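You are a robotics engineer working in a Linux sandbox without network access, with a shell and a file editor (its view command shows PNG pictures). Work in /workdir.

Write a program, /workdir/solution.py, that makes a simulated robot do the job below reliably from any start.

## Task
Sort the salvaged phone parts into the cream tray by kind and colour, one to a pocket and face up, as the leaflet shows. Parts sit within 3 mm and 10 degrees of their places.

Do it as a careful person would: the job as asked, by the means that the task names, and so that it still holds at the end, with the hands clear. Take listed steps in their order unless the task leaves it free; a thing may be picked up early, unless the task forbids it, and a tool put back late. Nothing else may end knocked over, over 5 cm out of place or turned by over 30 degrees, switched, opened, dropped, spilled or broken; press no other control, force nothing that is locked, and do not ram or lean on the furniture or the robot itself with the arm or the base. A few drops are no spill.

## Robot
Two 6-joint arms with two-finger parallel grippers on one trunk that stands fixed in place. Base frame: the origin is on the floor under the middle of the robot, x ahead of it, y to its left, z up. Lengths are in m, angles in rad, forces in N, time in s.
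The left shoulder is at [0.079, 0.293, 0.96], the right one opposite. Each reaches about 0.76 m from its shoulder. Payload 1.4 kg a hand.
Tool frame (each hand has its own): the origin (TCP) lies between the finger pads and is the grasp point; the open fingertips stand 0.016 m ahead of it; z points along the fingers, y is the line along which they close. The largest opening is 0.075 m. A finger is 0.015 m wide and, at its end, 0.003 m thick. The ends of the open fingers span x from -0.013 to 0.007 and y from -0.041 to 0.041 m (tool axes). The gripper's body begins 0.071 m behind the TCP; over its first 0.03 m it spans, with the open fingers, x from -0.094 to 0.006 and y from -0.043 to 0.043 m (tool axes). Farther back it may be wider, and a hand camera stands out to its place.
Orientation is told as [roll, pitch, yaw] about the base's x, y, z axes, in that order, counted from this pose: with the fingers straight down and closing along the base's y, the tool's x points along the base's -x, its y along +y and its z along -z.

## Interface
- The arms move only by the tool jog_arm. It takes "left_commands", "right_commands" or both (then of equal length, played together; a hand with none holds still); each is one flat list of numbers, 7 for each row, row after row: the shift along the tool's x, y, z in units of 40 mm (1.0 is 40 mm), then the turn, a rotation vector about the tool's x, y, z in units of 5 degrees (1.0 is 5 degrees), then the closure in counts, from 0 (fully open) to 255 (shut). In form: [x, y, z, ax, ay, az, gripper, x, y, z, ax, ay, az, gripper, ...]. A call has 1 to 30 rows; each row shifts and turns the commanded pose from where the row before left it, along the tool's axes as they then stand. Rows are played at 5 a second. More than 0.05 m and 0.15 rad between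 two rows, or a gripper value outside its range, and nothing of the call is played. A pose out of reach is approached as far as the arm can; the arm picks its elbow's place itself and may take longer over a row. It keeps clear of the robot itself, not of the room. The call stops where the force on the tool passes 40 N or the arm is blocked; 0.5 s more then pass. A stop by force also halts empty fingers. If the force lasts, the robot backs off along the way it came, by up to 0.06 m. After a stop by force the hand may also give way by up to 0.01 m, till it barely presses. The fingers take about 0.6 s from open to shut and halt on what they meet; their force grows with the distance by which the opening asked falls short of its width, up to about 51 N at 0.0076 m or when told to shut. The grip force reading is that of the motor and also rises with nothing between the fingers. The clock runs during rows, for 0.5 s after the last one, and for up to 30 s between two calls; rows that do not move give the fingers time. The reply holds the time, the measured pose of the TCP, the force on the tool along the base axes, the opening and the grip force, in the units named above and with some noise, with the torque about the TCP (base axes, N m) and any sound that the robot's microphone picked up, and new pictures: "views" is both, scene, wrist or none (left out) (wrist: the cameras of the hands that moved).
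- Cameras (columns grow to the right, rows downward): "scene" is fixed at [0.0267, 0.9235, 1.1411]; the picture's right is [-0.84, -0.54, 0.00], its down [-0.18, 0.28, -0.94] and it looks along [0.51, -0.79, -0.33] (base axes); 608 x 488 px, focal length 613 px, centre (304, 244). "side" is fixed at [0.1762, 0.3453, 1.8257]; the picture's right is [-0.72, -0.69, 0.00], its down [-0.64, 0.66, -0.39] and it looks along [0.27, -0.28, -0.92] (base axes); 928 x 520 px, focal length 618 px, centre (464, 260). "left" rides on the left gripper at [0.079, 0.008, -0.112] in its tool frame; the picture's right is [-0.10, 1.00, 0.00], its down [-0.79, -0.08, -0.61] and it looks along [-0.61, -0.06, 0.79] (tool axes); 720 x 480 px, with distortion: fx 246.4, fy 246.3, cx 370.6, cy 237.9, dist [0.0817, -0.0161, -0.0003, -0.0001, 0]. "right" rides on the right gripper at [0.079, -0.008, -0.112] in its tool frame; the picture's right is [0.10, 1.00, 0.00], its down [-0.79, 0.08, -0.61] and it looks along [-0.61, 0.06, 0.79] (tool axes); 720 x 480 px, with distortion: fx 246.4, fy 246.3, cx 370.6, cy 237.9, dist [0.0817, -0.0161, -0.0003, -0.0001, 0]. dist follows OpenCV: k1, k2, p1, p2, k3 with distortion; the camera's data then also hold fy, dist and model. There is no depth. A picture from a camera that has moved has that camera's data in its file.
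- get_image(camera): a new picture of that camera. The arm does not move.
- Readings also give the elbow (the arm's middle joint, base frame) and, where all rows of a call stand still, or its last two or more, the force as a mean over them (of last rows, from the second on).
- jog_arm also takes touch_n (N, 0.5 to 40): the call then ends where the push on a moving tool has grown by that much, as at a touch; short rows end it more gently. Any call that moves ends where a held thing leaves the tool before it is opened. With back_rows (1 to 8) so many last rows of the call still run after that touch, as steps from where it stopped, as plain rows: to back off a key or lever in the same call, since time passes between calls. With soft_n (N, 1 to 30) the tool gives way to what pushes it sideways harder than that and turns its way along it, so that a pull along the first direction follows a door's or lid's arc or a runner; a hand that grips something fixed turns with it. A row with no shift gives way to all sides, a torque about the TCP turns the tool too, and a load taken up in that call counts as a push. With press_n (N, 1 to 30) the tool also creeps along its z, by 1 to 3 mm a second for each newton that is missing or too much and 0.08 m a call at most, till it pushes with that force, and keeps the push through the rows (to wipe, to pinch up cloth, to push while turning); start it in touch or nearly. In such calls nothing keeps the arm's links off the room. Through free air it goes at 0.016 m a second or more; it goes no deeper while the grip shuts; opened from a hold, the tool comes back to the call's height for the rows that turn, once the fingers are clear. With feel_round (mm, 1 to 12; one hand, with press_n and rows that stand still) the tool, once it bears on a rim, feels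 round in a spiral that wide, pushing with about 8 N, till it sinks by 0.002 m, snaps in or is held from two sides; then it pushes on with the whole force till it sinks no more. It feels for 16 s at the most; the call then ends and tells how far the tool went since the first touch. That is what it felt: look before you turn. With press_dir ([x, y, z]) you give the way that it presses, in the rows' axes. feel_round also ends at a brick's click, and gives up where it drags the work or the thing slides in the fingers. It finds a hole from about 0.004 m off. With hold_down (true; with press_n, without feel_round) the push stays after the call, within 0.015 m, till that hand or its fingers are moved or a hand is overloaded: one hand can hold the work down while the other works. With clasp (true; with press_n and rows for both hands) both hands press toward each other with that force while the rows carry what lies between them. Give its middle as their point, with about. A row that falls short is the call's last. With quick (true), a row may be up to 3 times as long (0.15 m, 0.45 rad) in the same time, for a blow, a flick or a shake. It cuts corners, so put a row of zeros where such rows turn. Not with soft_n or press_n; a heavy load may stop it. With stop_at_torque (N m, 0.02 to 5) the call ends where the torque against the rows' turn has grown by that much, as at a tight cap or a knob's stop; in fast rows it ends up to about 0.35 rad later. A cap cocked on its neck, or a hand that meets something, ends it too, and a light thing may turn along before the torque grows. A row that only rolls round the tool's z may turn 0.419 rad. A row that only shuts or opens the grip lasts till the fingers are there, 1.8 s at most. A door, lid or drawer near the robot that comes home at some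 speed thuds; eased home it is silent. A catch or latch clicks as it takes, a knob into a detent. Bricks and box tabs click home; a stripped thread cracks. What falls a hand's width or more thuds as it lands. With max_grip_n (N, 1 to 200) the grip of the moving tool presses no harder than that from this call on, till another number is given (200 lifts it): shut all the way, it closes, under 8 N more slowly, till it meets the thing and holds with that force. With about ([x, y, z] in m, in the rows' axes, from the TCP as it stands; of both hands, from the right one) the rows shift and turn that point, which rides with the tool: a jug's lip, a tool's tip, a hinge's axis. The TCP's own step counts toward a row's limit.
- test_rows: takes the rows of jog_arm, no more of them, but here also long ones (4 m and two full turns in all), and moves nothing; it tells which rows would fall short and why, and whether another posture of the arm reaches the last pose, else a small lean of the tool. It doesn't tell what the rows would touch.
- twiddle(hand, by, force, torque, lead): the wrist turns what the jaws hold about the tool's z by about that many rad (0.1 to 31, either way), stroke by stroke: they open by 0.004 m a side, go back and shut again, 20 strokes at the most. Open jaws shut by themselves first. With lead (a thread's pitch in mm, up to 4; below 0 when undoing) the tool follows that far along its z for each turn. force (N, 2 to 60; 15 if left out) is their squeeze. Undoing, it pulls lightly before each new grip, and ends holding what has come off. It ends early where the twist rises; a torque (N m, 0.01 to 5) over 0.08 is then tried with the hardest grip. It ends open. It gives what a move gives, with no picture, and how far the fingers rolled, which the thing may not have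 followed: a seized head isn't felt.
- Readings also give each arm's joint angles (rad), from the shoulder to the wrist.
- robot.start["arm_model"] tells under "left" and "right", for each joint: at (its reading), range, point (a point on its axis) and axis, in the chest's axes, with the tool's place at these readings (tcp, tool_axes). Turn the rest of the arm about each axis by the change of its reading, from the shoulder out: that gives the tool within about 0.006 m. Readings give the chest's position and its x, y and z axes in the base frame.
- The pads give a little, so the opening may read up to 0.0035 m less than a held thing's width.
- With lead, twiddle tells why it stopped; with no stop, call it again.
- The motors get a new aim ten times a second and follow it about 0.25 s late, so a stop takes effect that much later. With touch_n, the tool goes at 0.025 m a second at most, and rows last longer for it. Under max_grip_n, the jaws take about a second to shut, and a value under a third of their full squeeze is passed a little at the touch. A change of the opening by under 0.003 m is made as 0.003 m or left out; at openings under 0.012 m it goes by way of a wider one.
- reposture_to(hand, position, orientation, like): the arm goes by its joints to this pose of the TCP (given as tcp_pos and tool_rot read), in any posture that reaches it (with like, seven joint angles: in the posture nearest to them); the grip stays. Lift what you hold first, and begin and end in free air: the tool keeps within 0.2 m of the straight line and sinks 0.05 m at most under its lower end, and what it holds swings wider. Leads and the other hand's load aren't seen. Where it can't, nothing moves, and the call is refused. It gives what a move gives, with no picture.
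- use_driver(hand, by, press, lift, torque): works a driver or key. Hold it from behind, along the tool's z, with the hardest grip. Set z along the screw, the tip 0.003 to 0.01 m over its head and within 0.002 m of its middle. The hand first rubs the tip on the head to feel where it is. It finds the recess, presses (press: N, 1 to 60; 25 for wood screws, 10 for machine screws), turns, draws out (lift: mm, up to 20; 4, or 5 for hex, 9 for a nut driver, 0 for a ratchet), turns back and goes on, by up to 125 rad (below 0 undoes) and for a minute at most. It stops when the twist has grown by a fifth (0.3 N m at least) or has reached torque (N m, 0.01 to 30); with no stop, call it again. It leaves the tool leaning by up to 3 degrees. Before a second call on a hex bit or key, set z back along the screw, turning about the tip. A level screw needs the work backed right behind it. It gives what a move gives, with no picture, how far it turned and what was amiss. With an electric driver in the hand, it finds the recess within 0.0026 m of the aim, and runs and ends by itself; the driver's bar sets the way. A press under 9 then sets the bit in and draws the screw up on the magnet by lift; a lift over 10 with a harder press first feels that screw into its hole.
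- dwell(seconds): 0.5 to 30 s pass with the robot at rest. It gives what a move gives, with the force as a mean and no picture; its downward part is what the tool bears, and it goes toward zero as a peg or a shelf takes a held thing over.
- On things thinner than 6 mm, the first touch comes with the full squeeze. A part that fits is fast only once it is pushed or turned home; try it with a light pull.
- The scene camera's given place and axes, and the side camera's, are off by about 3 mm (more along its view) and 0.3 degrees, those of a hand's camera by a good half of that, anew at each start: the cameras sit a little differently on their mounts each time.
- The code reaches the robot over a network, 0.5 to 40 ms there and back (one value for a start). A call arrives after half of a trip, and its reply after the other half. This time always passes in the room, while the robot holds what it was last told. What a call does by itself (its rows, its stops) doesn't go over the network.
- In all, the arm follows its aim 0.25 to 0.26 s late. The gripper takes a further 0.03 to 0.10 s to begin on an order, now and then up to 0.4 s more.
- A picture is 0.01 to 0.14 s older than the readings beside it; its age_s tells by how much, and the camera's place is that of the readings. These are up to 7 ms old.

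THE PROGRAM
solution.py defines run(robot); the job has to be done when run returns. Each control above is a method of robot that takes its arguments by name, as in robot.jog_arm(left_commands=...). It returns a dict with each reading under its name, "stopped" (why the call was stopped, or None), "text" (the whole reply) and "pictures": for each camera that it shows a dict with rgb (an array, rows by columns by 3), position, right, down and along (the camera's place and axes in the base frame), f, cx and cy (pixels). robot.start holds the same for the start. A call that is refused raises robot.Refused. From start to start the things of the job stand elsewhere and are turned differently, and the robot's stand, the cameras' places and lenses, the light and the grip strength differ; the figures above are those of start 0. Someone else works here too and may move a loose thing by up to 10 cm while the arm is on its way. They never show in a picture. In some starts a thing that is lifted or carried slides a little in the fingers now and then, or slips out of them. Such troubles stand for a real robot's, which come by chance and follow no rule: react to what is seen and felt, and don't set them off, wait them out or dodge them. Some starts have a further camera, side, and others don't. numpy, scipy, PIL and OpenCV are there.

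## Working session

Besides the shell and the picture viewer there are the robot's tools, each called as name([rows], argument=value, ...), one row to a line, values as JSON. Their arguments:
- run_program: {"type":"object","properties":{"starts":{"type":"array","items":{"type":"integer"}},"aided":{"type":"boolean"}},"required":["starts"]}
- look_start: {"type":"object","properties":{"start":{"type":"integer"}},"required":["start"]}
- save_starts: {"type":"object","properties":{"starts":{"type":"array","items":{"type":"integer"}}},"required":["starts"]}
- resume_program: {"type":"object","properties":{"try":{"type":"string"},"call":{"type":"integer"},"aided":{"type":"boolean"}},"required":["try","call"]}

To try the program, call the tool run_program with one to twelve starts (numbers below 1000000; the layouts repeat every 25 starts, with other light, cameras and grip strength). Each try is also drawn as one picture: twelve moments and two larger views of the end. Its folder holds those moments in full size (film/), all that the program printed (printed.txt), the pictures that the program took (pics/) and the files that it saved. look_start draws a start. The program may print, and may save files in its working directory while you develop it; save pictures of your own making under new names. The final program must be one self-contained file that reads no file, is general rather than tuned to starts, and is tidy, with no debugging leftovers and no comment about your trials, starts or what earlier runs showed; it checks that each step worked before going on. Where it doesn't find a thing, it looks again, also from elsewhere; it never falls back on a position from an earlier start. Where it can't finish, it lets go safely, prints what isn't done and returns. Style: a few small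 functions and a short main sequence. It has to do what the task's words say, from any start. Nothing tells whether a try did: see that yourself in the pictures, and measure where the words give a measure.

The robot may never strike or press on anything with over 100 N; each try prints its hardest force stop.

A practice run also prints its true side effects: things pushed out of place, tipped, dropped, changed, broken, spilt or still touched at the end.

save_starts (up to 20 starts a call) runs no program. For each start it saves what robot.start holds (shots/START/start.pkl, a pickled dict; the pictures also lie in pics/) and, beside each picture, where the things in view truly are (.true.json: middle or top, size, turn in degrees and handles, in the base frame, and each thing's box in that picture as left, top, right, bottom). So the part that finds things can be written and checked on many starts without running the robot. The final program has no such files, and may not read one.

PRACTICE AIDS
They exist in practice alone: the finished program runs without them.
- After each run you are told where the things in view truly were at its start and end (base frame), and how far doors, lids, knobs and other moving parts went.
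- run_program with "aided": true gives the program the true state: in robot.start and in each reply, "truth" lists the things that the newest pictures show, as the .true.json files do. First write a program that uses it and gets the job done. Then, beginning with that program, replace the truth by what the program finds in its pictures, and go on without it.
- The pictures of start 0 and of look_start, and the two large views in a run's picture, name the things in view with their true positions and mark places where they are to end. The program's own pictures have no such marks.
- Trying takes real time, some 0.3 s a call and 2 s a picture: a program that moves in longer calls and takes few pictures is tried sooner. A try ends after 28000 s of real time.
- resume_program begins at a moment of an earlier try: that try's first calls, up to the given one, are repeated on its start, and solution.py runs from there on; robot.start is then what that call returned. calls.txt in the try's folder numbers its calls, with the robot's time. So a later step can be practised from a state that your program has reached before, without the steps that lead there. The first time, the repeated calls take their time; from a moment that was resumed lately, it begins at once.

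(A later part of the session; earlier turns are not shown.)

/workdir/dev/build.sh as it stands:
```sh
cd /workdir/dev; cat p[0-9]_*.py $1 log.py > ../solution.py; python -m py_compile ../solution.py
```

```bash
cd /workdir/dev; sh build.sh; cat sm.sh nt.sh; ls /workdir; ls /workdir/tries 2>/dev/null | tail -12; ./nt.sh 034_start90 440 760
```

```text
#!/bin/sh
# short summary
for d in /workdir/runs/$1; do echo "== $d"; grep "FAILED\|STOPPED\|SOUND\|NOT SEATED\|TRAY MOVED\|SURVEY\|EXAMINE\|CHECK\|END\|settle False\|go failed\|FINAL.*False" $d/notes.txt | sed 's/  */ /g; s/\[ /[/g' | cut -c1-110 | head -${2:-40}; done
#!/bin/sh
# usage: nt.sh run [from] [to]
grep -v "   seen\|settle True" /workdir/runs/$1/notes.txt | sed 's/  */ /g; s/\[ /[/g' | awk -v a=${2:-0} -v b=${3:-99999} '$1>=a && $1<=b' | cut -c1-150
__pycache__
dev
pics
runs
shots
solution.py
start0
441 obs 0.67 [0.5 -0.7 0.1]
441 RELEASE purple holder [0.7 0.1 4.8 11.7 -4.8 12.2] tip z 5.8
444 obs 0.69 [0.1 -0.6 -0.5]
444 locate holder purple share 0.76 moved [-0.3 0.4 0.1 -6.5] z 0.1 tilt 0.5 | loc 0.69 [0.1 -0.6 -0.5] view 443
444 LIES purple holder [0.4 0.5 0.1 1.1 -8.3 5.7] seated
444 PLAN bezel [-40.6 260.4 2.6 19.3 12.6 247.7] 0.72 ('left', 16, 0, 0) to [-17.4 43.1 0. ] s 1.3
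447 locate bezel black share 0.72 moved [-0.5 0.1 0.5 7.3] z 3.1 tilt 0.6 | loc 0.74 [0. -0.9 1.9] view 446
449 locate bezel black share 0.75 moved [-0.3 0. 0.2 -14.2] z 3.2 tilt 0.7 | loc 0.76 [0.4 -0.7 1.7] view 448
451 shut 31.3 tip [-45.4 260.2 0.1]
454 obs 0.71 [-0.3 -0.7 0.9]
454 in hand [-0.6 0. -0.3 -8.2 3.3 3.6] 0.58 wide [-1.6 0.5 36.3] 0.65 view 453
456 obs 0.63 [0.1 -0.5 0.7]
460 obs 0.64 [-0.1 -0.6 0.2]
460 RELEASE bezel [-0.8 0.2 8.6 5.5 1.8 3.1] tip z 5.3
463 obs 0.68 [-0.4 -0.2 0.3]
463 locate bezel black share 0.66 moved [-0.4 -0.3 -0.3 -15.1] z -0.3 tilt 0.6 | loc 0.68 [-0.4 -0.2 0.3] view 462
463 LIES bezel [-1.3 -0.1 -0.3 0.8 11. -12. ] seated
463 PLAN bezel [-115.1 -297.7 3.7 -0.1 3.2 1376.4] 0.77 ('left', 36, 3, 0) to [-17.4 -3. 0. ] s 1.3
465 locate bezel black share 0.57 moved [3.7 -3.9 -0.5 20.2] z 3.2 tilt 1.9 | loc 0.47 [-0.5 -1.5 -2. ] view 464
473 shut 31.3 tip [-110.7 -301.3 1.9]
476 obs 0.59 [0.2 0.1 0.2]
476 in hand [1.5 -0.4 -0. -6.2 -32.1 0.9] 0.57 wide [3.5 -3.4 -16.1] 0.67 view 475
479 obs 0.58 [0.5 0.3 0.3]
481 obs 0.56 [0.8 0.4 0.7]
481 RELEASE bezel [0.7 -0.1 6.9 -2.1 -26.8 1567.8] tip z 5.5
484 obs 0.57 [0.5 0.4 0.3]
484 locate bezel black share 0.72 moved [-3.7 0. 0.6 -14.7] z 0.6 tilt 6.3 | loc 0.57 [0.5 0.4 0.3] view 483
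484 LIES bezel [-3.1 -0.1 0.6 87.7 83.5 1551.2] NOT SEATED
484 PLAN bezel [-20.5 -3.1 0.6 87.7 83.5 1551.2] 0.58 ('left', 0, 3, 3) to [-17.4 -3. 0. ] s 1.0
486 locate bezel black share 0.66 moved [-0.6 0.1 0.4 41.3] z 1.0 tilt 6.9 | loc 0.69 [0.3 -0.1 -0.2] view 485
488 locate bezel black share 0.59 moved [-0.3 0.1 0.6 67. ] z 1.7 tilt 6.0 | loc 0.68 [0.1 0.1 -0.1] view 487
491 shut 0.0 tip [-31. -2.8 3. ]
491 FAILED the fingers missed it
492 shut 0.0 tip [-30.7 -2.9 3.1]
493 EXAMINE [-30.7 -2.9 0. ]
500 there bezel [-18.1 -3.3 -0.3 2.5 12.4 64.5] 0.43 True
500 PLAN bezel [-171.5 -299.2 2.7 17.3 18.7 1275.8] 0.69 ('left', 22, 3, 0) to [-68.5 43.1 0. ] s 1.5
502 locate bezel black share 0.56 moved [1.5 -2.8 0.5 82.4] z 3.2 tilt 0.7 | loc 0.49 [-1.8 0. -1. ] view 501
504 locate bezel black share 0.58 moved [-1.1 -0.7 0.8 -60.4] z 3.8 tilt 1.9 | loc 0.49 [-3.5 -3.2 -1.9] view 503
508 shut 31.6 tip [-172.5 -302.2 -0.9]
512 obs 0.63 [0.1 -0.1 0.4]
512 in hand [-0.9 0. -1.2 7.8 -46.3 -9.5] 0.61 wide [0.8 -4.1 -27.7] 0.71 view 511
514 obs 0.62 [0.3 -0.2 0.5]
517 obs 0.63 [0.3 0.1 0.1]
517 RELEASE bezel [-0.4 0.3 7.7 3.4 10.1 1579.1] tip z 4.2
520 obs 0.66 [0. 0.2 0.2]
520 locate bezel black share 0.72 moved [-3.4 0.2 0.9 -19. ] z 0.9 tilt 6.4 | loc 0.66 [0. 0.2 0.2] view 519
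520 LIES bezel [-3.9 0.5 0.9 85.8 88. 1558.4] NOT SEATED
520 PLAN bezel [-72.4 43.6 0.9 85.8 88. 1558.4] 0.58 ('left', 0, 3, 3) to [-68.5 43.1 0. ] s 0.8
522 locate bezel black share 0.66 moved [-0.2 0. 0.2 19.5] z 1.1 tilt 6.5 | loc 0.67 [0.7 -0. 0. ] view 521
524 locate bezel black share 0.6 moved [-0.4 0. 0.9 55.6] z 1.9 tilt 6.5 | loc 0.66 [0.3 -0.1 0.1] view 523
532 shut 0.0 tip [-81.1 43.8 2.8]
532 FAILED the fingers missed it
533 shut 0.0 tip [-81.1 43.8 2.8]
534 EXAMINE [-81.1 43.8 0. ]
541 there bezel [-70. 42.7 -0.2 -4.3 10.2 64.6] 0.43 True
541 there module [-167.2 6.8 -6.9 4.2 -9.6 -284.5] 0.79 False
541 PLAN bezel [-174.2 -391.4 2.5 18.6 10.2 216.7] 0.67 ('right', 22, 3, 1) to [-68.5 -3. 0. ] s 1.3
546 locate bezel black share 0.75 moved [-0.1 -0.2 0.2 12.5] z 2.7 tilt 1.0 | loc None view 545
548 locate bezel black share 0.72 moved [-0.1 0.3 -0.3 4.8] z 2.7 tilt 0.9 | loc None view 547
553 shut 31.3 tip [-175.4 -389.4 3.6]
557 obs 0.47 [0.7 0.5 -0.3]
557 in hand [-1.3 -0. 0.1 -0.8 58.9 -2.9] 0.47 wide [-2.3 1.8 46.5] 0.5 view 556
560 obs 0.46 [0.3 1.2 -1.3]
565 obs 0.44 [-0.1 1.2 -1.4]
565 RELEASE bezel [-1.1 0.1 4.7 10.2 -112.5 -3106.1] tip z 4.9
568 obs 0.49 [-0.3 0.6 -1.5]
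568 locate bezel black share 0.57 moved [1.1 -0.8 0.1 12.3] z 0.1 tilt 1.4 | loc 0.49 [-0.3 0.6 -1.5] view 567
568 LIES bezel [0. -0.6 0.1 4.7 38.3 -3095.8] seated
568 PLAN module [-62.8 212.6 -4. 5.2 -4.8 476.8] 0.87 ('left', 16, 0, 0) to [-17.4 135.5 0. ] s 1.8
571 locate module black share 0.81 moved [0.4 0.5 0. -2.2] z -4.0 tilt 0.3 | loc 0.7 [0.3 -0. 1.7] view 570
573 locate module black share 0.71 moved [0.1 0.1 0.1 9.7] z -3.9 tilt 0.5 | loc 0.74 [0.2 0.1 1.5] view 572
577 shut 13.2 tip [-66.7 211.4 -2.6]
580 obs 0.65 [0.1 0.4 1.3]
580 in hand [0.4 0. 0.1 -0.9 -15.3 1.4] 0.58 wide [1.5 -1.8 -17.1] 0.6 view 579
582 obs 0.65 [0.2 -0.3 1.3]
586 obs 0.64 [0.2 -0.5 1.1]
586 RELEASE module [-0.3 -0.1 4.9 -10.3 -24.7 -4.5] tip z 6.7
589 obs 0.61 [-0.3 -0.4 0.8]
589 locate module black share 0.66 moved [1.1 0.6 0.1 -0.7] z 0.1 tilt 0.2 | loc 0.61 [-0.3 -0.4 0.8] view 588
589 LIES module [0.8 0.5 0.1 -3.6 -2.4 -5.3] seated
589 PLAN module [-167.2 6.8 -6.9 4.2 -9.6 -284.5] 0.79 ('left', 16, 0, 0) to [-17.4 97.3 0. ] s 1.7
591 locate module black share 0.77 moved [0.4 0.7 0.1 -31.7] z -6.8 tilt 0.5 | loc 0.57 [0.4 1. -0.6] view 590
594 locate module black share 0.79 moved [0.4 0.1 0.2 31.3] z -6.8 tilt 0.3 | loc 0.61 [0.6 0.8 -1.3] view 593
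598 shut 13.2 tip [-170.8 9.1 -5.3]
601 obs 0.62 [0. 0.2 1.4]
601 in hand [0.7 0. 0.4 2.7 -11.6 -2.7] 0.64 wide [1. -0.5 -37.4] 0.63 view 600
604 obs 0.6 [-0.3 0.6 0.6]
606 obs 0.58 [0.3 0.4 1.8]
606 RELEASE module [0.2 0. 4.5 -2.4 -27.8 9.8] tip z 6.7
609 obs 0.59 [-0.1 0.5 0.6]
609 locate module black share 0.67 moved [1.1 -1.2 -0.1 -3.3] z -0.1 tilt 0.6 | loc 0.59 [-0.1 0.5 0.6] view 608
609 LIES module [1.3 -1.2 -0.1 -9.9 -2.8 6.5] seated
609 PLAN module [-117.1 298.5 -3.6 1.9 -15.2 458.8] 0.67 ('left', 8, 0, 0) to [-68.5 135.5 0. ] s 3.4
611 locate module black share 0.87 moved [0.6 0.9 -0.4 12.9] z -3.9 tilt 0.4 | loc 0.68 [0. 0.3 0.9] view 610
613 locate module black share 0.66 moved [0.5 0.1 0.2 -7.5] z -3.8 tilt 0.6 | loc 0.64 [0.8 -0.4 1.5] view 612
615 shut 13.2 tip [-122.3 296.3 -1.7]
618 obs 0.59 [-0.3 0.1 1. ]
618 in hand [0.5 -0.1 0.3 0.6 -26.9 -2.2] 0.55 wide [0.2 0.8 -41.4] 0.57 view 617
621 obs 0.59 [0.1 -0.5 0.4]
624 obs 0.55 [0.2 -0.1 0.1]
624 RELEASE module [-0.2 -0.1 3.6 -6.3 -24.4 -14.8] tip z 6.5
627 obs 0.56 [-0.3 -0. 0.6]
627 locate module black share 0.63 moved [0. 0.2 0.1 69.2] z 0.1 tilt 0.3 | loc 0.56 [-0.3 -0. 0.6] view 626
627 LIES module [-0.2 0.1 0.1 -1.6 -5.5 54.4] seated
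627 PLAN module [51.1 -291.5 2.8 0.4 -9. 858.5] 0.57 ('right', 39, 0, 1) to [-68.5 97.3 0. ] s 2.3
630 refind False share 0.41 5.1 s view 629
630 locate module black share 0.5 moved [-2.2 -3.3 0. 50. ] z 2.8 tilt 0.3 | loc 0.41 [-0.1 0.9 2.2] view 629
633 shut 13.2 tip [49.5 -294.8 6.1]
636 obs 0.53 [0.6 0.4 -1.2]
636 in hand [0.4 0.1 0. -2.8 -43. 0.9] 0.55 wide [0.6 -0.6 -59.8] 0.56 view 635
639 obs 0.49 [0.4 -0.2 -1.7]
641 obs 0.54 [0.6 0.5 -0.9]
641 RELEASE module [-0.4 0.9 3.7 61.1 -34.8 1590.7] tip z 7.2
644 obs 0.52 [0.2 0.2 -1.5]
644 locate module black share 0.55 moved [-0.4 2. 1.6 -106.7] z 1.6 tilt 14.2 | loc 0.52 [0.2 0.2 -1.5] view 643
644 LIES module [-0.8 2.9 1.6 172.9 -209.4 1476.3] NOT SEATED
644 PLAN module [-69.3 100.2 1.6 172.9 -209.4 1476.3] 0.44 ('left', 0, 2, 3) to [-68.5 97.3 0. ] s 2.4
648 locate module black share 0.58 moved [-0.3 -2.6 -1.6 -41.1] z -0.0 tilt 0.2 | loc 0.61 [-0.8 -0.5 0.2] view 647
648 FAILED it is in its pocket after all
648 CHECK
661 locate board blue share 0.76 moved [0.4 -0.6 -0.1 2.7] z -0.1 tilt 0.3 | loc 0.69 [-0.9 -0.4 1.5] view 651
661 locate board blue share 0.74 moved [0.4 -0.5 -0. 1.8] z -0.0 tilt 0.3 | loc 0.66 [-0.8 0.4 1. ] view 655
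661 locate board blue share 0.67 moved [0.6 -0.6 -0.1 -8.7] z -0.1 tilt 0.0 | loc 0.62 [0.2 -0.5 0.7] view 649
661 locate board blue share 0.83 moved [0.3 -0.5 -0.3 15.8] z -0.3 tilt 0.2 | loc 0.69 [-0.9 -0.4 1.5] view 651
661 locate board blue share 0.77 moved [0.4 -0.3 -0.4 15.1] z -0.4 tilt 0.3 | loc 0.66 [-0.8 0.4 1. ] view 655
661 locate board blue share 0.73 moved [0.5 -0.5 -0.2 14.7] z -0.2 tilt 0.3 | loc 0.62 [0.2 -0.5 0.7] view 649
661 locate board green share 0.74 moved [0.8 0. -0.1 -19.5] z -0.1 tilt 0.3 | loc 0.66 [-0.8 0.4 1. ] view 655
661 locate board green share 0.8 moved [0.6 -0. -0.1 -9.8] z -0.1 tilt 0.4 | loc 0.69 [-0.9 -0.4 1.5] view 651
661 locate board green share 0.58 moved [0.7 0.2 -0.1 -35.2] z -0.1 tilt 0.4 | loc 0.57 [-0.2 -0.5 1. ] view 660
661 locate board green share 0.74 moved [-0.5 -0.4 0.1 -31.4] z 0.1 tilt 0.2 | loc 0.66 [-0.8 0.4 1. ] view 655
661 locate board green share 0.79 moved [-0.3 -0.6 -0.3 -27.8] z -0.3 tilt 0.3 | loc 0.69 [-0.9 -0.4 1.5] view 651
661 locate board green share 0.55 moved [-0.3 -0.1 -0.1 -43.4] z -0.1 tilt 0.9 | loc 0.57 [-0.2 -0.5 1. ] view 660
661 locate board black share 0.61 moved [-0.1 -0.4 0.3 -34.6] z 0.3 tilt 0.1 | loc 0.57 [-0.2 -0.5 1. ] view 660
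661 locate board black share 0.76 moved [0.3 -0.3 -0. -27.8] z -0.0 tilt 0.4 | loc 0.66 [-0.8 0.4 1. ] view 655
661 locate board black share 0.62 moved [0.2 -0.1 0.1 -43.5] z 0.1 tilt 0.5 | loc 0.56 [-0.2 0.2 0.2] view 658
661 locate board black share 0.65 moved [0.5 -0.4 -0.2 -16.8] z -0.2 tilt 0.8 | loc 0.57 [-0.2 -0.5 1. ] view 660
661 locate board black share 0.79 moved [0.3 -0.4 -0. -18. ] z -0.0 tilt 0.2 | loc 0.66 [-0.8 0.4 1. ] view 655
661 locate board black share 0.55 moved [-0. -0.4 -0. -21. ] z -0.0 tilt 0.2 | loc 0.56 [-0.2 0.2 0.2] view 658
661 locate holder red share 0.7 moved [0.3 0.4 0.3 3.1] z 0.3 tilt 1.0 | loc 0.57 [-0.2 -0.5 1. ] view 660
661 locate holder red share 0.7 moved [0.1 0.2 0.6 -9.4] z 0.6 tilt 1.5 | loc 0.66 [-0.8 0.4 1. ] view 655
661 locate holder red share 0.72 moved [0.6 0.1 0.1 8.3] z 0.1 tilt 0.8 | loc 0.56 [-0.2 0.2 0.2] view 658
661 locate holder red share 0.66 moved [-0.4 -0. 1.2 -7.1] z 1.2 tilt 0.9 | loc 0.57 [-0.2 -0.5 1. ] view 660
661 locate holder red share 0.64 moved [0.1 0.3 0.9 3.5] z 0.9 tilt 0.7 | loc 0.66 [-0.8 0.4 1. ] view 655
661 locate holder red share 0.71 moved [0.8 -0.3 0. -8. ] z 0.0 tilt 0.2 | loc 0.56 [-0.2 0.2 0.2] view 658
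661 locate holder yellow share 0.68 moved [-0.1 -0.4 0.4 14. ] z 0.4 tilt 0.8 | loc 0.56 [-0.2 0.2 0.2] view 658
661 locate holder yellow share 0.7 moved [0.1 0.2 0.2 -17.8] z 0.2 tilt 0.8 | loc 0.61 [-0.1 0.2 -0.4] view 653
661 locate holder yellow share 0.69 moved [-0.4 0.2 0.9 2.1] z 0.9 tilt 0.5 | loc 0.62 [0.2 -0.5 0.7] view 649
661 locate holder yellow share 0.69 moved [-0.2 -0.2 0.7 -14.2] z 0.7 tilt 0.4 | loc 0.56 [-0.2 0.2 0.2] view 658
661 locate holder yellow share 0.72 moved [-0.3 0.3 0.7 -6.1] z 0.7 tilt 0.1 | loc 0.61 [-0.1 0.2 -0.4] view 653
661 locate holder yellow share 0.69 moved [-0.1 0. 0.7 -21.7] z 0.7 tilt 1.0 | loc 0.62 [0.2 -0.5 0.7] view 649
661 locate holder purple share 0.69 moved [-0.5 0.1 0.1 29.1] z 0.1 tilt 0.1 | loc 0.56 [-0.2 0.2 0.2] view 658
661 locate holder purple share 0.68 moved [-0.5 -0. 0.2 25.7] z 0.2 tilt 1.0 | loc 0.61 [-0.1 0.2 -0.4] view 653
661 locate holder purple share 0.72 moved [-0.5 -0.7 0.1 24.5] z 0.1 tilt 0.5 | loc 0.62 [0.2 -0.5 0.7] view 649
661 locate holder purple share 0.78 moved [0.5 0.5 -0.2 7. ] z -0.2 tilt 1.0 | loc 0.56 [-0.2 0.2 0.2] view 658
661 locate holder purple share 0.69 moved [-0. 0.5 0.7 17.1] z 0.7 tilt 0.8 | loc 0.61 [-0.1 0.2 -0.4] view 653
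661 locate holder purple share 0.69 moved [0.2 0. 0.5 19. ] z 0.5 tilt 1.3 | loc 0.62 [0.2 -0.5 0.7] view 649
661 locate bezel black share 0.65 moved [-1.3 0.1 0.3 24. ] z 0.3 tilt 0.9 | loc 0.69 [-0.9 -0.4 1.5] view 651
661 locate bezel black share 0.67 moved [-0.8 -0.2 -0.6 1. ] z -0.6 tilt 0.5 | loc 0.61 [-0.1 0.2 -0.4] view 653
661 locate bezel black share 0.58 moved [-1.6 -0. 0. -3.6] z 0.0 tilt 1.0 | loc 0.56 [-0.2 0.2 0.2] view 658
661 locate bezel black share 0.74 moved [-0.8 -0.2 -0.1 62.7] z -0.1 tilt 0.6 | loc 0.66 [-0.8 0.4 1. ] view 655
661 locate bezel black share 0.68 moved [-0.9 -0. 0.4 45. ] z 0.4 tilt 1.4 | loc 0.69 [-0.9 -0.4 1.5] view 651
661 locate bezel black share 0.51 moved [-0.9 -0.3 0.2 32.6] z 0.2 tilt 1.4 | loc 0.57 [-0.2 -0.5 1. ] view 660
661 locate bezel black share 0.67 moved [-1.5 -0.4 0. 102.4] z 0.0 tilt 0.6 | loc 0.62 [0.2 -0.5 0.7] view 649
661 locate bezel black share 0.72 moved [-1.2 -0.4 -0.4 74.9] z -0.4 tilt 0.9 | loc 0.61 [-0.1 0.2 -0.4] view 653
661 locate bezel black share 0.69 moved [-1.3 -0.4 -0.3 103.3] z -0.3 tilt 1.4 | loc 0.56 [-0.2 0.2 0.2] view 658
661 locate bezel black share 0.68 moved [-0.1 -0.1 -0.2 24.8] z -0.2 tilt 0.5 | loc 0.61 [-0.1 0.2 -0.4] view 653
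661 locate bezel black share 0.69 moved [-0.1 -0.3 -0.2 79.1] z -0.2 tilt 0.5 | loc 0.62 [0.2 -0.5 0.7] view 649
661 locate bezel black share 0.51 moved [-0.7 -0.4 0.4 10.7] z 0.4 tilt 0.9 | loc 0.56 [-0.2 0.2 0.2] view 658
661 locate module black share 0.78 moved [0.9 0.6 0.2 -6.7] z 0.2 tilt 0.2 | loc 0.69 [-0.9 -0.4 1.5] view 651
661 locate module black share 0.73 moved [0.9 0.5 0. -9.2] z 0.0 tilt 0.3 | loc 0.62 [0.2 -0.5 0.7] view 649
661 locate module black share 0.66 moved [1. 0.4 0.1 9.5] z 0.1 tilt 0.1 | loc 0.61 [-0.1 0.2 -0.4] view 653
661 locate module black share 0.72 moved [1.1 -1.1 0.2 6.7] z 0.2 tilt 0.7 | loc 0.69 [-0.9 -0.4 1.5] view 651
661 locate module black share 0.69 moved [1. -1.6 -0.1 -34.5] z -0.1 tilt 0.4 | loc 0.62 [0.2 -0.5 0.7] view 649
661 locate module black share 0.77 moved [1.2 -1.1 0. -26.4] z 0.0 tilt 0.2 | loc 0.61 [-0.1 0.2 -0.4] view 653
661 locate module black share 0.63 moved [-0. -0.1 -0. 82.4] z -0.0 tilt 0.4 | loc 0.62 [0.2 -0.5 0.7] view 649
661 locate module black share 0.71 moved [0.2 0.2 -0. 80.1] z -0.0 tilt 0.3 | loc 0.61 [-0.1 0.2 -0.4] view 653
661 locate module black share 0.6 moved [0.2 1.2 -0.3 81. ] z -0.3 tilt 0.4 | loc 0.56 [-0.2 0.2 0.2] view 658
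661 locate module black share 0.64 moved [-0.2 0.9 0.1 -210.5] z 0.1 tilt 0.1 | loc 0.62 [0.2 -0.5 0.7] view 649
661 locate module black share 0.75 moved [-0.3 3. 1.7 -38.7] z 1.7 tilt 14.2 | loc 0.61 [-0.1 0.2 -0.4] view 653
661 locate module black share 0.65 moved [-0.8 3. 1.7 -2.6] z 1.7 tilt 14.2 | loc 0.56 [-0.2 0.2 0.2] view 658
661 votes module -3
661 EXAMINE [-68.5 97.3 0. ]
669 there module [-68.7 135.6 0.1 -1.6 -5.5 54.4] 0.51 True
669 there module [-68.6 98.4 0.1 1.3 -5.2 -145.7] 0.57 True
669 locate module black share 0.75 moved [-0.6 3.2 1.5 -48.2] z 1.5 tilt 15.6 | loc 0.65 [-0.7 0.1 0.7] view 666
669 locate module black share 0.76 moved [-0.6 2.9 1.5 -21. ] z 1.5 tilt 14.5 | loc 0.6 [-0.1 -0.5 0.7] view 668
669 locate module black share 0.67 moved [-0.1 1.1 0.1 -162.3] z 0.1 tilt 0.2 | loc 0.61 [-0.3 -0. 0.6] view 664
669 votes module -3
669 FINAL blue board blue board [0.3 -0.6 0. 1.9 8.3 -0.1] 0.63 True
669 FINAL blue board blue board [0.1 -0.4 -0. 4.2 6.3 15.5] 0.62 True
669 FINAL green board green board [0.6 0.1 -0.2 5.2 4. -19. ] 0.56 True
669 FINAL green board green board [-0.3 -0.4 -0.1 8.6 -0.9 -29.6] 0.59 True
669 FINAL black board black board [0.4 -0.2 -0.1 4.5 4.5 -35.5] 0.52 True
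669 FINAL black board black board [0.3 -0.4 -0. 6.6 3.8 -16.8] 0.53 True
669 FINAL red holder red holder [0. 0.3 0.7 -7.3 -11.5 -10.4] 0.69 True
669 FINAL red holder red holder [1. -0. -0.2 2.1 -1.3 4. ] 0.66 True
669 FINAL yellow holder yellow holder [-0.4 -0.1 0.7 -5.7 -17. -6.6] 0.55 True
669 FINAL yellow holder yellow holder [-0.1 -0.2 0.5 4.5 -11.8 -11.5] 0.52 True
669 FINAL purple holder purple holder [-0.5 -0. 0.2 -7.6 0.4 27.4] 0.55 True
669 FINAL purple holder purple holder [0.4 0.5 0.1 1.1 -8.3 5.7] 0.61 True
669 FINAL bezel bezel [-1.3 -0.1 -0.3 0.8 11. -12. ] 0.53 True
669 FINAL bezel bezel [-0.7 -0.3 -0.3 2.5 12.4 64.5] 0.43 True
669 FINAL bezel bezel [-1.4 -0.4 -0.2 -4.3 10.2 64.6] 0.43 True
669 FINAL bezel bezel [0. -0.6 0.1 4.7 38.3 -3095.8] 0.46 True
669 FINAL module module [0.8 0.5 0.1 -3.6 -2.4 -5.3] 0.53 True
669 FINAL module module [1.3 -1.2 -0.1 -9.9 -2.8 6.5] 0.53 True
669 FINAL module module [-0.2 0.1 0.1 -1.6 -5.5 54.4] 0.51 True
669 FINAL module module [-0.1 1.1 3.1 1.3 -5.2 -145.7] 1 False
669 base [('left', array([-488.3, -110.3, -725. ]), np.float64(0.8861145577343645)), ('right', array([-483.8, -110.3, -723.9]), np.float64(2.157451772
669 PLAN module [-68.6 98.4 3.1 1.3 -5.2 -145.7] 1 ('left', 22, 0, 0) to [-68.5 97.3 0. ] s 1.3
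671 locate module black share 0.75 moved [-0.4 1.9 -1.3 134.6] z 1.7 tilt 14.5 | loc 0.54 [-0.5 0. 1. ] view 670
675 locate module black share 0.54 moved [1.4 -1.5 -1.5 -214.7] z 0.2 tilt 0.4 | loc 0.52 [-0.3 0.8 0.8] view 674
682 shut 13.5 tip [-70.7 97.8 3.4]
685 refind True share 0.41 2.6 s view 684
685 TRAY MOVED [-9.7 4.1 0. 0. 0. 2.5]
685 obs 0.47 [-0.4 0.7 -0.2]
687 obs 0.49 [-0.8 0.8 -0.4]
687 in hand [1. -0.2 0.3 -1.2 -21.1 -0.1] 0.61 wide [1.8 -1.2 -29.6] 0.62 view 686
691 refind False share 0.4 2.5 s view 690
691 obs 0.4 [-0.8 0.2 -0.3]
694 obs 0.43 [-3.3 1.9 1.9]
698 TRAY MOVED [-6.6 1.2 0. 0. 0. -1.6]
698 obs 0.43 [-3.5 2.5 2.2]
698 RELEASE module [-1.1 0.7 1.9 7. -0.3 8.9] tip z 5.6
701 refind False share 0.39 4.9 s view 700
701 obs 0.39 [0.4 -0.3 2.8]
701 locate module black share 0.6 moved [0.6 0.2 -0. 24. ] z -0.0 tilt 0.1 | loc 0.39 [0.4 -0.3 2.8] view 700
701 LIES module [-0.6 0.9 -0. 1.8 1.6 32.9] seated
701 CHECK
705 refind False share 0.41 3.2 s view 704
714 locate board black share 0.22 moved [-7.1 -3.4 3.3 38.8] z 3.3 tilt 1.4 | loc 0.44 [0.9 -1.7 1.9] view 708
714 locate board black share 0.28 moved [-3.3 0.6 -0.6 -2.5] z -0.6 tilt 0.3 | loc 0.45 [2. -2.7 -0. ] view 702
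714 votes blue board -2
714 locate board blue share 0.75 moved [-0.8 1.9 0.5 -25.2] z 0.5 tilt 0.9 | loc 0.44 [0.9 -1.7 1.9] view 708
714 locate board blue share 0.7 moved [-0.7 0.2 -0.1 -30.8] z -0.1 tilt 0.6 | loc 0.45 [2. -2.7 -0. ] view 702
714 locate board blue share 0.46 moved [-2.2 0.1 1.4 -11.7] z 1.4 tilt 2.4 | loc 0.44 [2. -2.5 0.5] view 713
714 votes blue board 1
714 locate board green share 0.67 moved [0.2 0. 0. -28.2] z 0.0 tilt 0.5 | loc 0.44 [0.9 -1.7 1.9] view 708
714 locate board green share 0.55 moved [-0.4 0.2 -0.1 -48.4] z -0.1 tilt 0.8 | loc 0.44 [2. -2.5 0.5] view 713
714 locate board green share 0.59 moved [0.5 0.5 0.1 -55.5] z 0.1 tilt 0.5 | loc 0.46 [1. -2.1 0.4] view 706
714 locate board green share 0.7 moved [-1.2 -0.3 0.2 -3.8] z 0.2 tilt 0.4 | loc 0.44 [0.9 -1.7 1.9] view 708
714 locate board green share 0.56 moved [-1.3 -0.3 -0. -9.4] z -0.0 tilt 0.5 | loc 0.44 [2. -2.5 0.5] view 713
714 locate board green share 0.62 moved [-0.9 -0.2 0.1 3.5] z 0.1 tilt 0.8 | loc 0.46 [1. -2.1 0.4] view 706
714 locate board black share 0.68 moved [0.6 -0.6 0.2 -48.6] z 0.2 tilt 0.4 | loc 0.44 [2. -2.5 0.5] view 713
714 locate board black share 0.78 moved [1.3 -0.7 0. -56.9] z 0.0 tilt 0.3 | loc 0.44 [0.9 -1.7 1.9] view 708
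714 locate board black share 0.61 moved [0.8 -0.9 -0.1 -58.6] z -0.1 tilt 0.5 | loc 0.45 [1.8 -1.3 0.3] view 711
714 locate board black share 0.7 moved [1. 0.2 -0.9 -22.4] z -0.9 tilt 0.6 | loc 0.44 [2. -2.5 0.5] view 713
714 locate board black share 0.79 moved [0.3 0.1 -0.1 -15.3] z -0.1 tilt 0.5 | loc 0.44 [0.9 -1.7 1.9] view 708
714 locate board black share 0.58 moved [-0.3 0.2 -0.1 -3.9] z -0.1 tilt 0.8 | loc 0.45 [1.8 -1.3 0.3] view 711
714 locate holder red share 0.73 moved [0.6 0.6 -0. 11. ] z -0.0 tilt 0.4 | loc 0.44 [2. -2.5 0.5] view 713
714 locate holder red share 0.71 moved [0.1 0.5 0.8 -0.2] z 0.8 tilt 1.4 | loc 0.44 [0.9 -1.7 1.9] view 708
714 locate holder red share 0.73 moved [1.2 0.6 -0.5 -7.2] z -0.5 tilt 0.2 | loc 0.45 [1.8 -1.3 0.3] view 711
714 locate holder red share 0.71 moved [0.3 -0.1 0.6 11.1] z 0.6 tilt 0.4 | loc 0.44 [2. -2.5 0.5] view 713
714 locate holder red share 0.77 moved [0.7 -0.1 -0. 7.6] z -0.0 tilt 0.3 | loc 0.45 [1.8 -1.3 0.3] view 711
714 locate holder red share 0.65 moved [0.2 -0. 0.4 15.3] z 0.4 tilt 0.8 | loc 0.44 [0.9 -1.7 1.9] view 708
714 locate holder yellow share 0.69 moved [-0.2 -0. 0.6 9.8] z 0.6 tilt 1.0 | loc 0.45 [1.8 -1.3 0.3] view 711
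714 locate holder yellow share 0.73 moved [-0. 0.3 0.2 -2.6] z 0.2 tilt 0.9 | loc 0.46 [1. -2.1 0.4] view 706
714 locate holder yellow share 0.71 moved [-0.4 0.1 0.9 3.8] z 0.9 tilt 0.6 | loc 0.45 [2. -2.7 -0. ] view 702
714 locate holder yellow share 0.75 moved [0.3 0.2 0.3 19.4] z 0.3 tilt 0.5 | loc 0.45 [1.8 -1.3 0.3] view 711
714 locate holder yellow share 0.73 moved [0.3 -0.3 0.1 17.6] z 0.1 tilt 0.8 | loc 0.46 [1. -2.1 0.4] view 706
714 locate holder yellow share 0.74 moved [0.2 -0.3 0.5 27.1] z 0.5 tilt 1.3 | loc 0.45 [2. -2.7 -0. ] view 702
714 locate holder purple share 0.74 moved [-0.4 0. 0.1 -6.8] z 0.1 tilt 0.6 | loc 0.45 [1.8 -1.3 0.3] view 711
714 locate holder purple share 0.71 moved [-0.7 -0.1 0.2 -3.4] z 0.2 tilt 0.8 | loc 0.46 [1. -2.1 0.4] view 706
714 locate holder purple share 0.72 moved [-0.5 -0.6 0.1 1.1] z 0.1 tilt 0.4 | loc 0.45 [2. -2.7 -0. ] view 702
714 locate holder purple share 0.73 moved [-0.3 0.3 0.1 18.6] z 0.1 tilt 0.5 | loc 0.45 [1.8 -1.3 0.3] view 711
714 locate holder purple share 0.66 moved [-0.3 -0.3 -0. 25.5] z -0.0 tilt 0.8 | loc 0.46 [1. -2.1 0.4] view 706
714 locate holder purple share 0.72 moved [-0.4 0.1 0.5 42.5] z 0.5 tilt 1.3 | loc 0.45 [2. -2.7 -0. ] view 702
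714 locate bezel black share 0.61 moved [-0.9 -0.3 -0.4 -2.7] z -0.4 tilt 0.2 | loc 0.46 [1. -2.1 0.4] view 706
714 locate bezel black share 0.63 moved [-1.5 -1.8 -0.3 31.1] z -0.3 tilt 1.9 | loc 0.45 [1.8 -1.3 0.3] view 711
714 votes bezel 0
714 locate bezel black share 0.59 moved [-0.8 -0.4 -0. 75.6] z -0.0 tilt 0.6 | loc 0.44 [2. -2.5 0.5] view 713
714 locate bezel black share 0.66 moved [-0.2 -0.3 -0.5 69.1] z -0.5 tilt 0.6 | loc 0.46 [1. -2.1 0.4] view 706
714 locate bezel black share 0.72 moved [-0.9 -0.5 -0. 37.9] z -0.0 tilt 0.3 | loc 0.45 [2. -2.7 -0. ] view 702
714 locate bezel black share 0.66 moved [-1.2 -0.5 0. 48.3] z 0.0 tilt 0.4 | loc 0.45 [2. -2.7 -0. ] view 702
714 locate bezel black share 0.71 moved [-1.3 -0.2 -0.1 27.4] z -0.1 tilt 0.3 | loc 0.46 [1. -2.1 0.4] view 706
714 locate bezel black share 0.64 moved [-1.1 -0.6 -0.1 27.3] z -0.1 tilt 1.3 | loc 0.45 [1.8 -1.3 0.3] view 711
714 locate bezel black share 0.69 moved [-0.3 -0.3 -0.2 6. ] z -0.2 tilt 0.3 | loc 0.46 [1. -2.1 0.4] view 706
714 locate bezel black share 0.67 moved [-0.3 -0.2 0. 11. ] z 0.0 tilt 0.3 | loc 0.45 [2. -2.7 -0. ] view 702
714 locate bezel black share 0.55 moved [-0. -0.8 -0.4 16.3] z -0.4 tilt 1.2 | loc 0.45 [1.8 -1.3 0.3] view 711
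714 locate module None share 0.6 moved [-6.4 -1.3 -1.8 92.7] z -1.8 tilt 18.8 | loc 0.45 [2. -2.7 -0. ] view 702
714 locate module None share 0.37 moved [-5.8 -1.4 2.6 -42.6] z 2.6 tilt 14.9 | loc 0.46 [1. -2.1 0.4] view 706
714 locate module None share 0.35 moved [-3.9 -9.4 2.8 37.5] z 2.8 tilt 0.6 | loc 0.45 [1.8 -1.3 0.3] view 711
714 votes module -3
714 locate module None share 0.48 moved [-6.5 -0.1 2.9 17.3] z 2.9 tilt 0.1 | loc 0.45 [2. -2.7 -0. ] view 702
714 locate module None share 0.41 moved [-4.4 -2.8 2.8 9.4] z 2.8 tilt 25.2 | loc 0.46 [1. -2.1 0.4] view 706
714 locate module None share 0.38 moved [-8.8 -11.1 2.9 -0.2] z 2.9 tilt 0.4 | loc 0.45 [1.8 -1.3 0.3] view 711
714 votes module -3
714 locate module black share 0.74 moved [1.2 3.1 1.6 -446.5] z 1.6 tilt 14.9 | loc 0.45 [2. -2.7 -0. ] view 702
714 locate module None share 0.3 moved [-4.2 -3.6 1.3 79.6] z 1.3 tilt 14.0 | loc 0.46 [1. -2.1 0.4] view 706
714 locate module black share 0.67 moved [0.9 3. 2. -448.9] z 2.0 tilt 14.9 | loc 0.45 [1.8 -1.3 0.3] view 711
714 votes module -3
714 locate module black share 0.81 moved [0. -3.1 1.4 -43.6] z 1.4 tilt 14.8 | loc 0.45 [2. -2.7 -0. ] view 702
714 locate module black share 0.56 moved [0.3 -0.2 0.2 43.5] z 0.2 tilt 0.4 | loc 0.46 [1. -2.1 0.4] view 706
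714 locate module black share 0.51 moved [0.6 -0.2 -0.4 109.3] z -0.4 tilt 0.3 | loc 0.45 [1.8 -1.3 0.3] view 711
714 votes module 1
714 EXAMINE [80.5 101.4 0. ]
718 TRAY MOVED [-9.6 4.9 0. 0. 0. 3.5]
722 TRAY MOVED [-9.5 0.4 0. 0. 0. 4.4]
722 there blue board [82.8 113.1 1.5 95.4 -59.5 -42.5] 0.59 False
722 locate board black share 0.26 moved [-4. 0.8 1.3 -4.2] z 1.3 tilt 7.8 | loc 0.45 [0. 4.3 1.5] view 721
722 votes blue board -1
722 EXAMINE [-27.1 43.4 0. ]
728 there bezel [-28.7 43. 0.4 0.8 2.9 8.6] 0.55 True
728 there black board [6.6 49.2 8.8 2.8 8.6 25.7] 0.17 False
728 locate bezel black share 0.83 moved [-1.4 -0.7 0.4 12.8] z 0.4 tilt 0.4 | loc 0.44 [-1.6 -3.1 2.7] view 725
728 locate bezel black share 0.66 moved [-1.4 -0.3 0.2 -10.4] z 0.2 tilt 0.2 | loc 0.47 [-1.9 -2.5 1.4] view 727
728 locate bezel black share 0.74 moved [-1.6 -0.4 0.4 4.2] z 0.4 tilt 0.2 | loc 0.44 [-2.3 -3.2 1.6] view 723
728 EXAMINE [-27.5 135.8 0. ]
734 there module [-26.1 96.5 -0.1 -9.9 -2.9 10.8] 0.53 True
734 there module [-50.6 106.6 0.4 7.2 0.4 347.7] 0.84 False
734 there blue board [82.8 113.1 1.5 95.4 -59.5 -42.5] 0.59 False
734 there side [-46.3 138.6 0.3 -41.1 1.8 -3101.6] 0.25 False
734 locate module None share 0.24 moved [2.3 -1.3 -0.1 -3.3] z -0.1 tilt 0.1 | loc 0.42 [-3. -2.5 1.9] view 731
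734 locate module None share 0.3 moved [-4.5 -4.9 3.1 -137.3] z 3.1 tilt 0.0 | loc 0.45 [-2. -3.4 1.4] view 729
734 locate module None share 0.2 moved [-1.7 -2.5 -0.4 -1.6] z -0.4 tilt 0.2 | loc 0.45 [-1.9 -2.3 2.7] view 733
734 votes module -3
734 EXAMINE [-27.4 97.6 0. ]
740 TRAY MOVED [-8.6 4. 0. 0. 0. -6.1]
740 there module [-50.5 106.4 0.3 -1.3 1.3 340.9] 0.76 False
740 there blue board [84.9 115.7 1.5 95.1 -60. -53. ] 0.59 False
740 there side [-45.6 138.5 0.2 1.8 -2.6 -3087. ] 0.27 False
740 locate module None share 0.33 moved [-3.5 5.4 3. -2.1] z 3.0 tilt 0.2 | loc 0.52 [-1.9 -3.7 2.1] view 739
740 votes module -1
740 EXAMINE [-76.4 139.9 0. ]
746 there module [-77.1 102.6 -0. 1.8 1.6 26.8] 0.48 True
746 there module [-50.5 106.4 0.3 -1.3 1.3 340.9] 0.76 False
746 there module [-74.9 143.3 2. 91.2 -255.9 1132.6] 0.6 False
746 there side [-45.6 138.5 0.2 1.8 -2.6 -3087. ] 0.27 False
746 locate module black share 0.68 moved [1.2 1.9 0.1 -561.5] z 0.1 tilt 0.5 | loc 0.5 [0.6 1.1 1.5] view 741
746 locate module black share 0.73 moved [0.4 4.3 2. -473.6] z 2.0 tilt 14.8 | loc 0.52 [-0.2 1.4 2.1] view 743
746 locate module black share 0.63 moved [0.7 3.9 2. -423.8] z 2.0 tilt 15.3 | loc 0.55 [0.3 0.5 2.3] view 745
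746 votes module -3
746 FINAL blue board blue board [6. 11.9 1.5 94.9 -60.3 -46.9] 0.59 False
746 FINAL blue board blue board [0.1 -0.4 -0. 4.2 6.3 15.5] 0.62 True
746 FINAL green board green board [0.6 0.1 -0.2 5.2 3.9 -19. ] 0.56 True
746 FINAL green board green board [-0.4 -0.4 -0.1 8.6 -1. -29.6] 0.59 True
746 FINAL black board black board [0.4 -0.2 -0.1 4.5 4.5 -35.5] 0.52 True
746 FINAL black board black board [0.3 -0.5 -0. 6.6 3.8 -16.8] 0.53 True
746 FINAL red holder red holder [0. 0.3 0.7 -7.4 -11.5 -10.4] 0.69 True
746 FINAL red holder red holder [1. -0. -0.2 2.1 -1.3 4. ] 0.66 True
746 FINAL yellow holder yellow holder [-0.4 -0.1 0.7 -5.9 -17. -6.6] 0.55 True
746 FINAL yellow holder yellow holder [-0.1 -0.2 0.5 4.4 -11.8 -11.5] 0.52 True
746 FINAL purple holder purple holder [-0.5 -0. 0.2 -7.6 0.4 27.4] 0.55 True
746 FINAL purple holder purple holder [0.4 0.5 0.1 1.1 -8.3 5.7] 0.61 True
746 FINAL bezel bezel [-1.6 -0.4 0.4 0.9 2.9 4.2] 0.55 True
746 FINAL bezel bezel [-0.7 -0.3 -0.3 2.6 12.4 64.5] 0.43 True
746 FINAL bezel bezel [-1.4 -0.4 -0.2 -4.2 10.2 64.6] 0.43 True
746 FINAL bezel bezel [0. -0.6 0.1 5. 38.3 -3095.8] 0.46 True
746 FINAL module module [-20.4 -1.1 0.2 1.8 -2.6 -3080.9] 0.27 False
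746 FINAL module module [-25.1 5. 0.3 -1.3 1.3 347. ] 0.76 False
746 FINAL module module [1.5 3.4 2. 90.5 -256.3 1138.7] 0.6 False
746 FINAL module module [-0.5 0.9 -0. 1.8 1.6 32.9] 0.48 True
746 base [('left', array([-488.1, -110.5, -724. ]), np.float64(1.0980310084149638)), ('right', array([-484. , -110.3, -723.8]), np.float64(1.518061171
746 PLAN blue board [84.9 115.7 1.5 95.1 -60. -53. ] 0.59 ('left', 32, 0, 0) to [78.9 103.8 -6.1] s 0.3
748 locate board blue share 0.62 moved [0.3 -3. -0.2 -11.3] z 1.4 tilt 5.6 | loc 0.43 [0.9 -0.4 1.1] view 747
750 refind False share 0.34 2.3 s view 749
750 locate board blue share 0.6 moved [-3.6 -0.1 1.7 -5.3] z 3.0 tilt 5.4 | loc 0.34 [-0.7 -0.7 3.1] view 749
754 shut 43.5 tip [77.4 112.4 0.7]
757 obs 0.52 [1.6 -0.7 -0.6]
757 in hand [-0.3 -0. 0. -34.8 -17.9 37.2] 0.73 wide [-1. 1.2 -28.8] 0.81 view 756
760 refind False share 0.42 2.2 s view 759
760 obs 0.42 [1.2 -0.1 -0.1]
```

```bash
cd /workdir/dev; cat l16.py; cat l14.py; python l16.py 034_start90 668 702; ls /workdir/runs/034_start90 /workdir/runs/034_start90/film; cat /workdir/runs/034_start90/printed.txt
```

```text
from lib import *
# crops of located parts or of the hand: RUN ids...
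d=sys.argv[1];ids=list(map(int,sys.argv[2:]));ims=[]
locs,hands=pickle.load(open('../runs/'+d+'/locs.pkl','rb'));L={l[0]:l for l in locs};Hd={l[0]:l for l in hands}
for v in load(d,lambda i,n:ids[0]<=i<=ids[1] if len(ids)==2 else i in ids):
    H=v.T@inv(v.mount)
    if v.i in L: l=L[v.i];im=crop(v,l[5][:3,3],48,4,[(Part(KINDS[l[1]],l[2],None).edges,l[5],(0,255,0))])
    elif v.i in Hd: l=Hd[v.i];im=crop(v,apply(H,np.array([0,0,.015])),48,4,[(Part(KINDS[l[1]],l[2],None).edges,H@l[3],(0,255,255))])
    else: im=crop(v,apply(H,np.array([0,0,.035])),96,2)
    cv2.putText(im,str(v.i),(3,14),0,.5,(255,255,255));ims.append(im)
os.path.exists('m1.png') and os.remove('m1.png')
mont(ims[:12],4,'m1.png')
from lib import *
# crops around a world point: RUN x y z ids...
d=sys.argv[1];p=np.array(list(map(float,sys.argv[2:5])))*MM;ids=list(map(int,sys.argv[5:]));ims=[]
locs,hands=pickle.load(open('../runs/'+d+'/locs.pkl','rb'));L={l[0]:l for l in locs}
for v in load(d,lambda i,n:ids[0]<=i<=ids[1] if len(ids)==2 else i in ids):
    if not v.shows(p[None])[0]: continue
    M=[(Part(KINDS[L[v.i][1]],L[v.i][2],None).edges,L[v.i][5],(0,255,0))] if v.i in L else []
    im=crop(v,p,48,4,M);cv2.putText(im,str(v.i),(3,14),0,.5,(255,255,255));ims.append(im)
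rm=os.path.exists('m1.png') and os.remove('m1.png')
mont(ims[:12],4,'m1.png')
/workdir/runs/034_start90:
calls.txt
film
film.png
locs.pkl
log.pkl
notes.txt
pics
printed.txt
scenes.pkl
solution.py
views.pkl

/workdir/runs/034_start90/film:
00_0s.png
01_39s.png
02_151s.png
03_229s.png
04_322s.png
05_453s.png
06_713s.png
07_984s.png
08_1249s.png
09_1468s.png
10_1807s.png
11_2009s.png
Trouble with a bezel: the fingers missed it.
Trouble with a bezel: the fingers missed it.
Trouble with a module: it is in its pocket after all.
Trouble with a blue board: the fingers missed it.
Trouble with a module: the hand did not settle.
Trouble with a module: the hand did not settle.
All parts are in their pockets.
```

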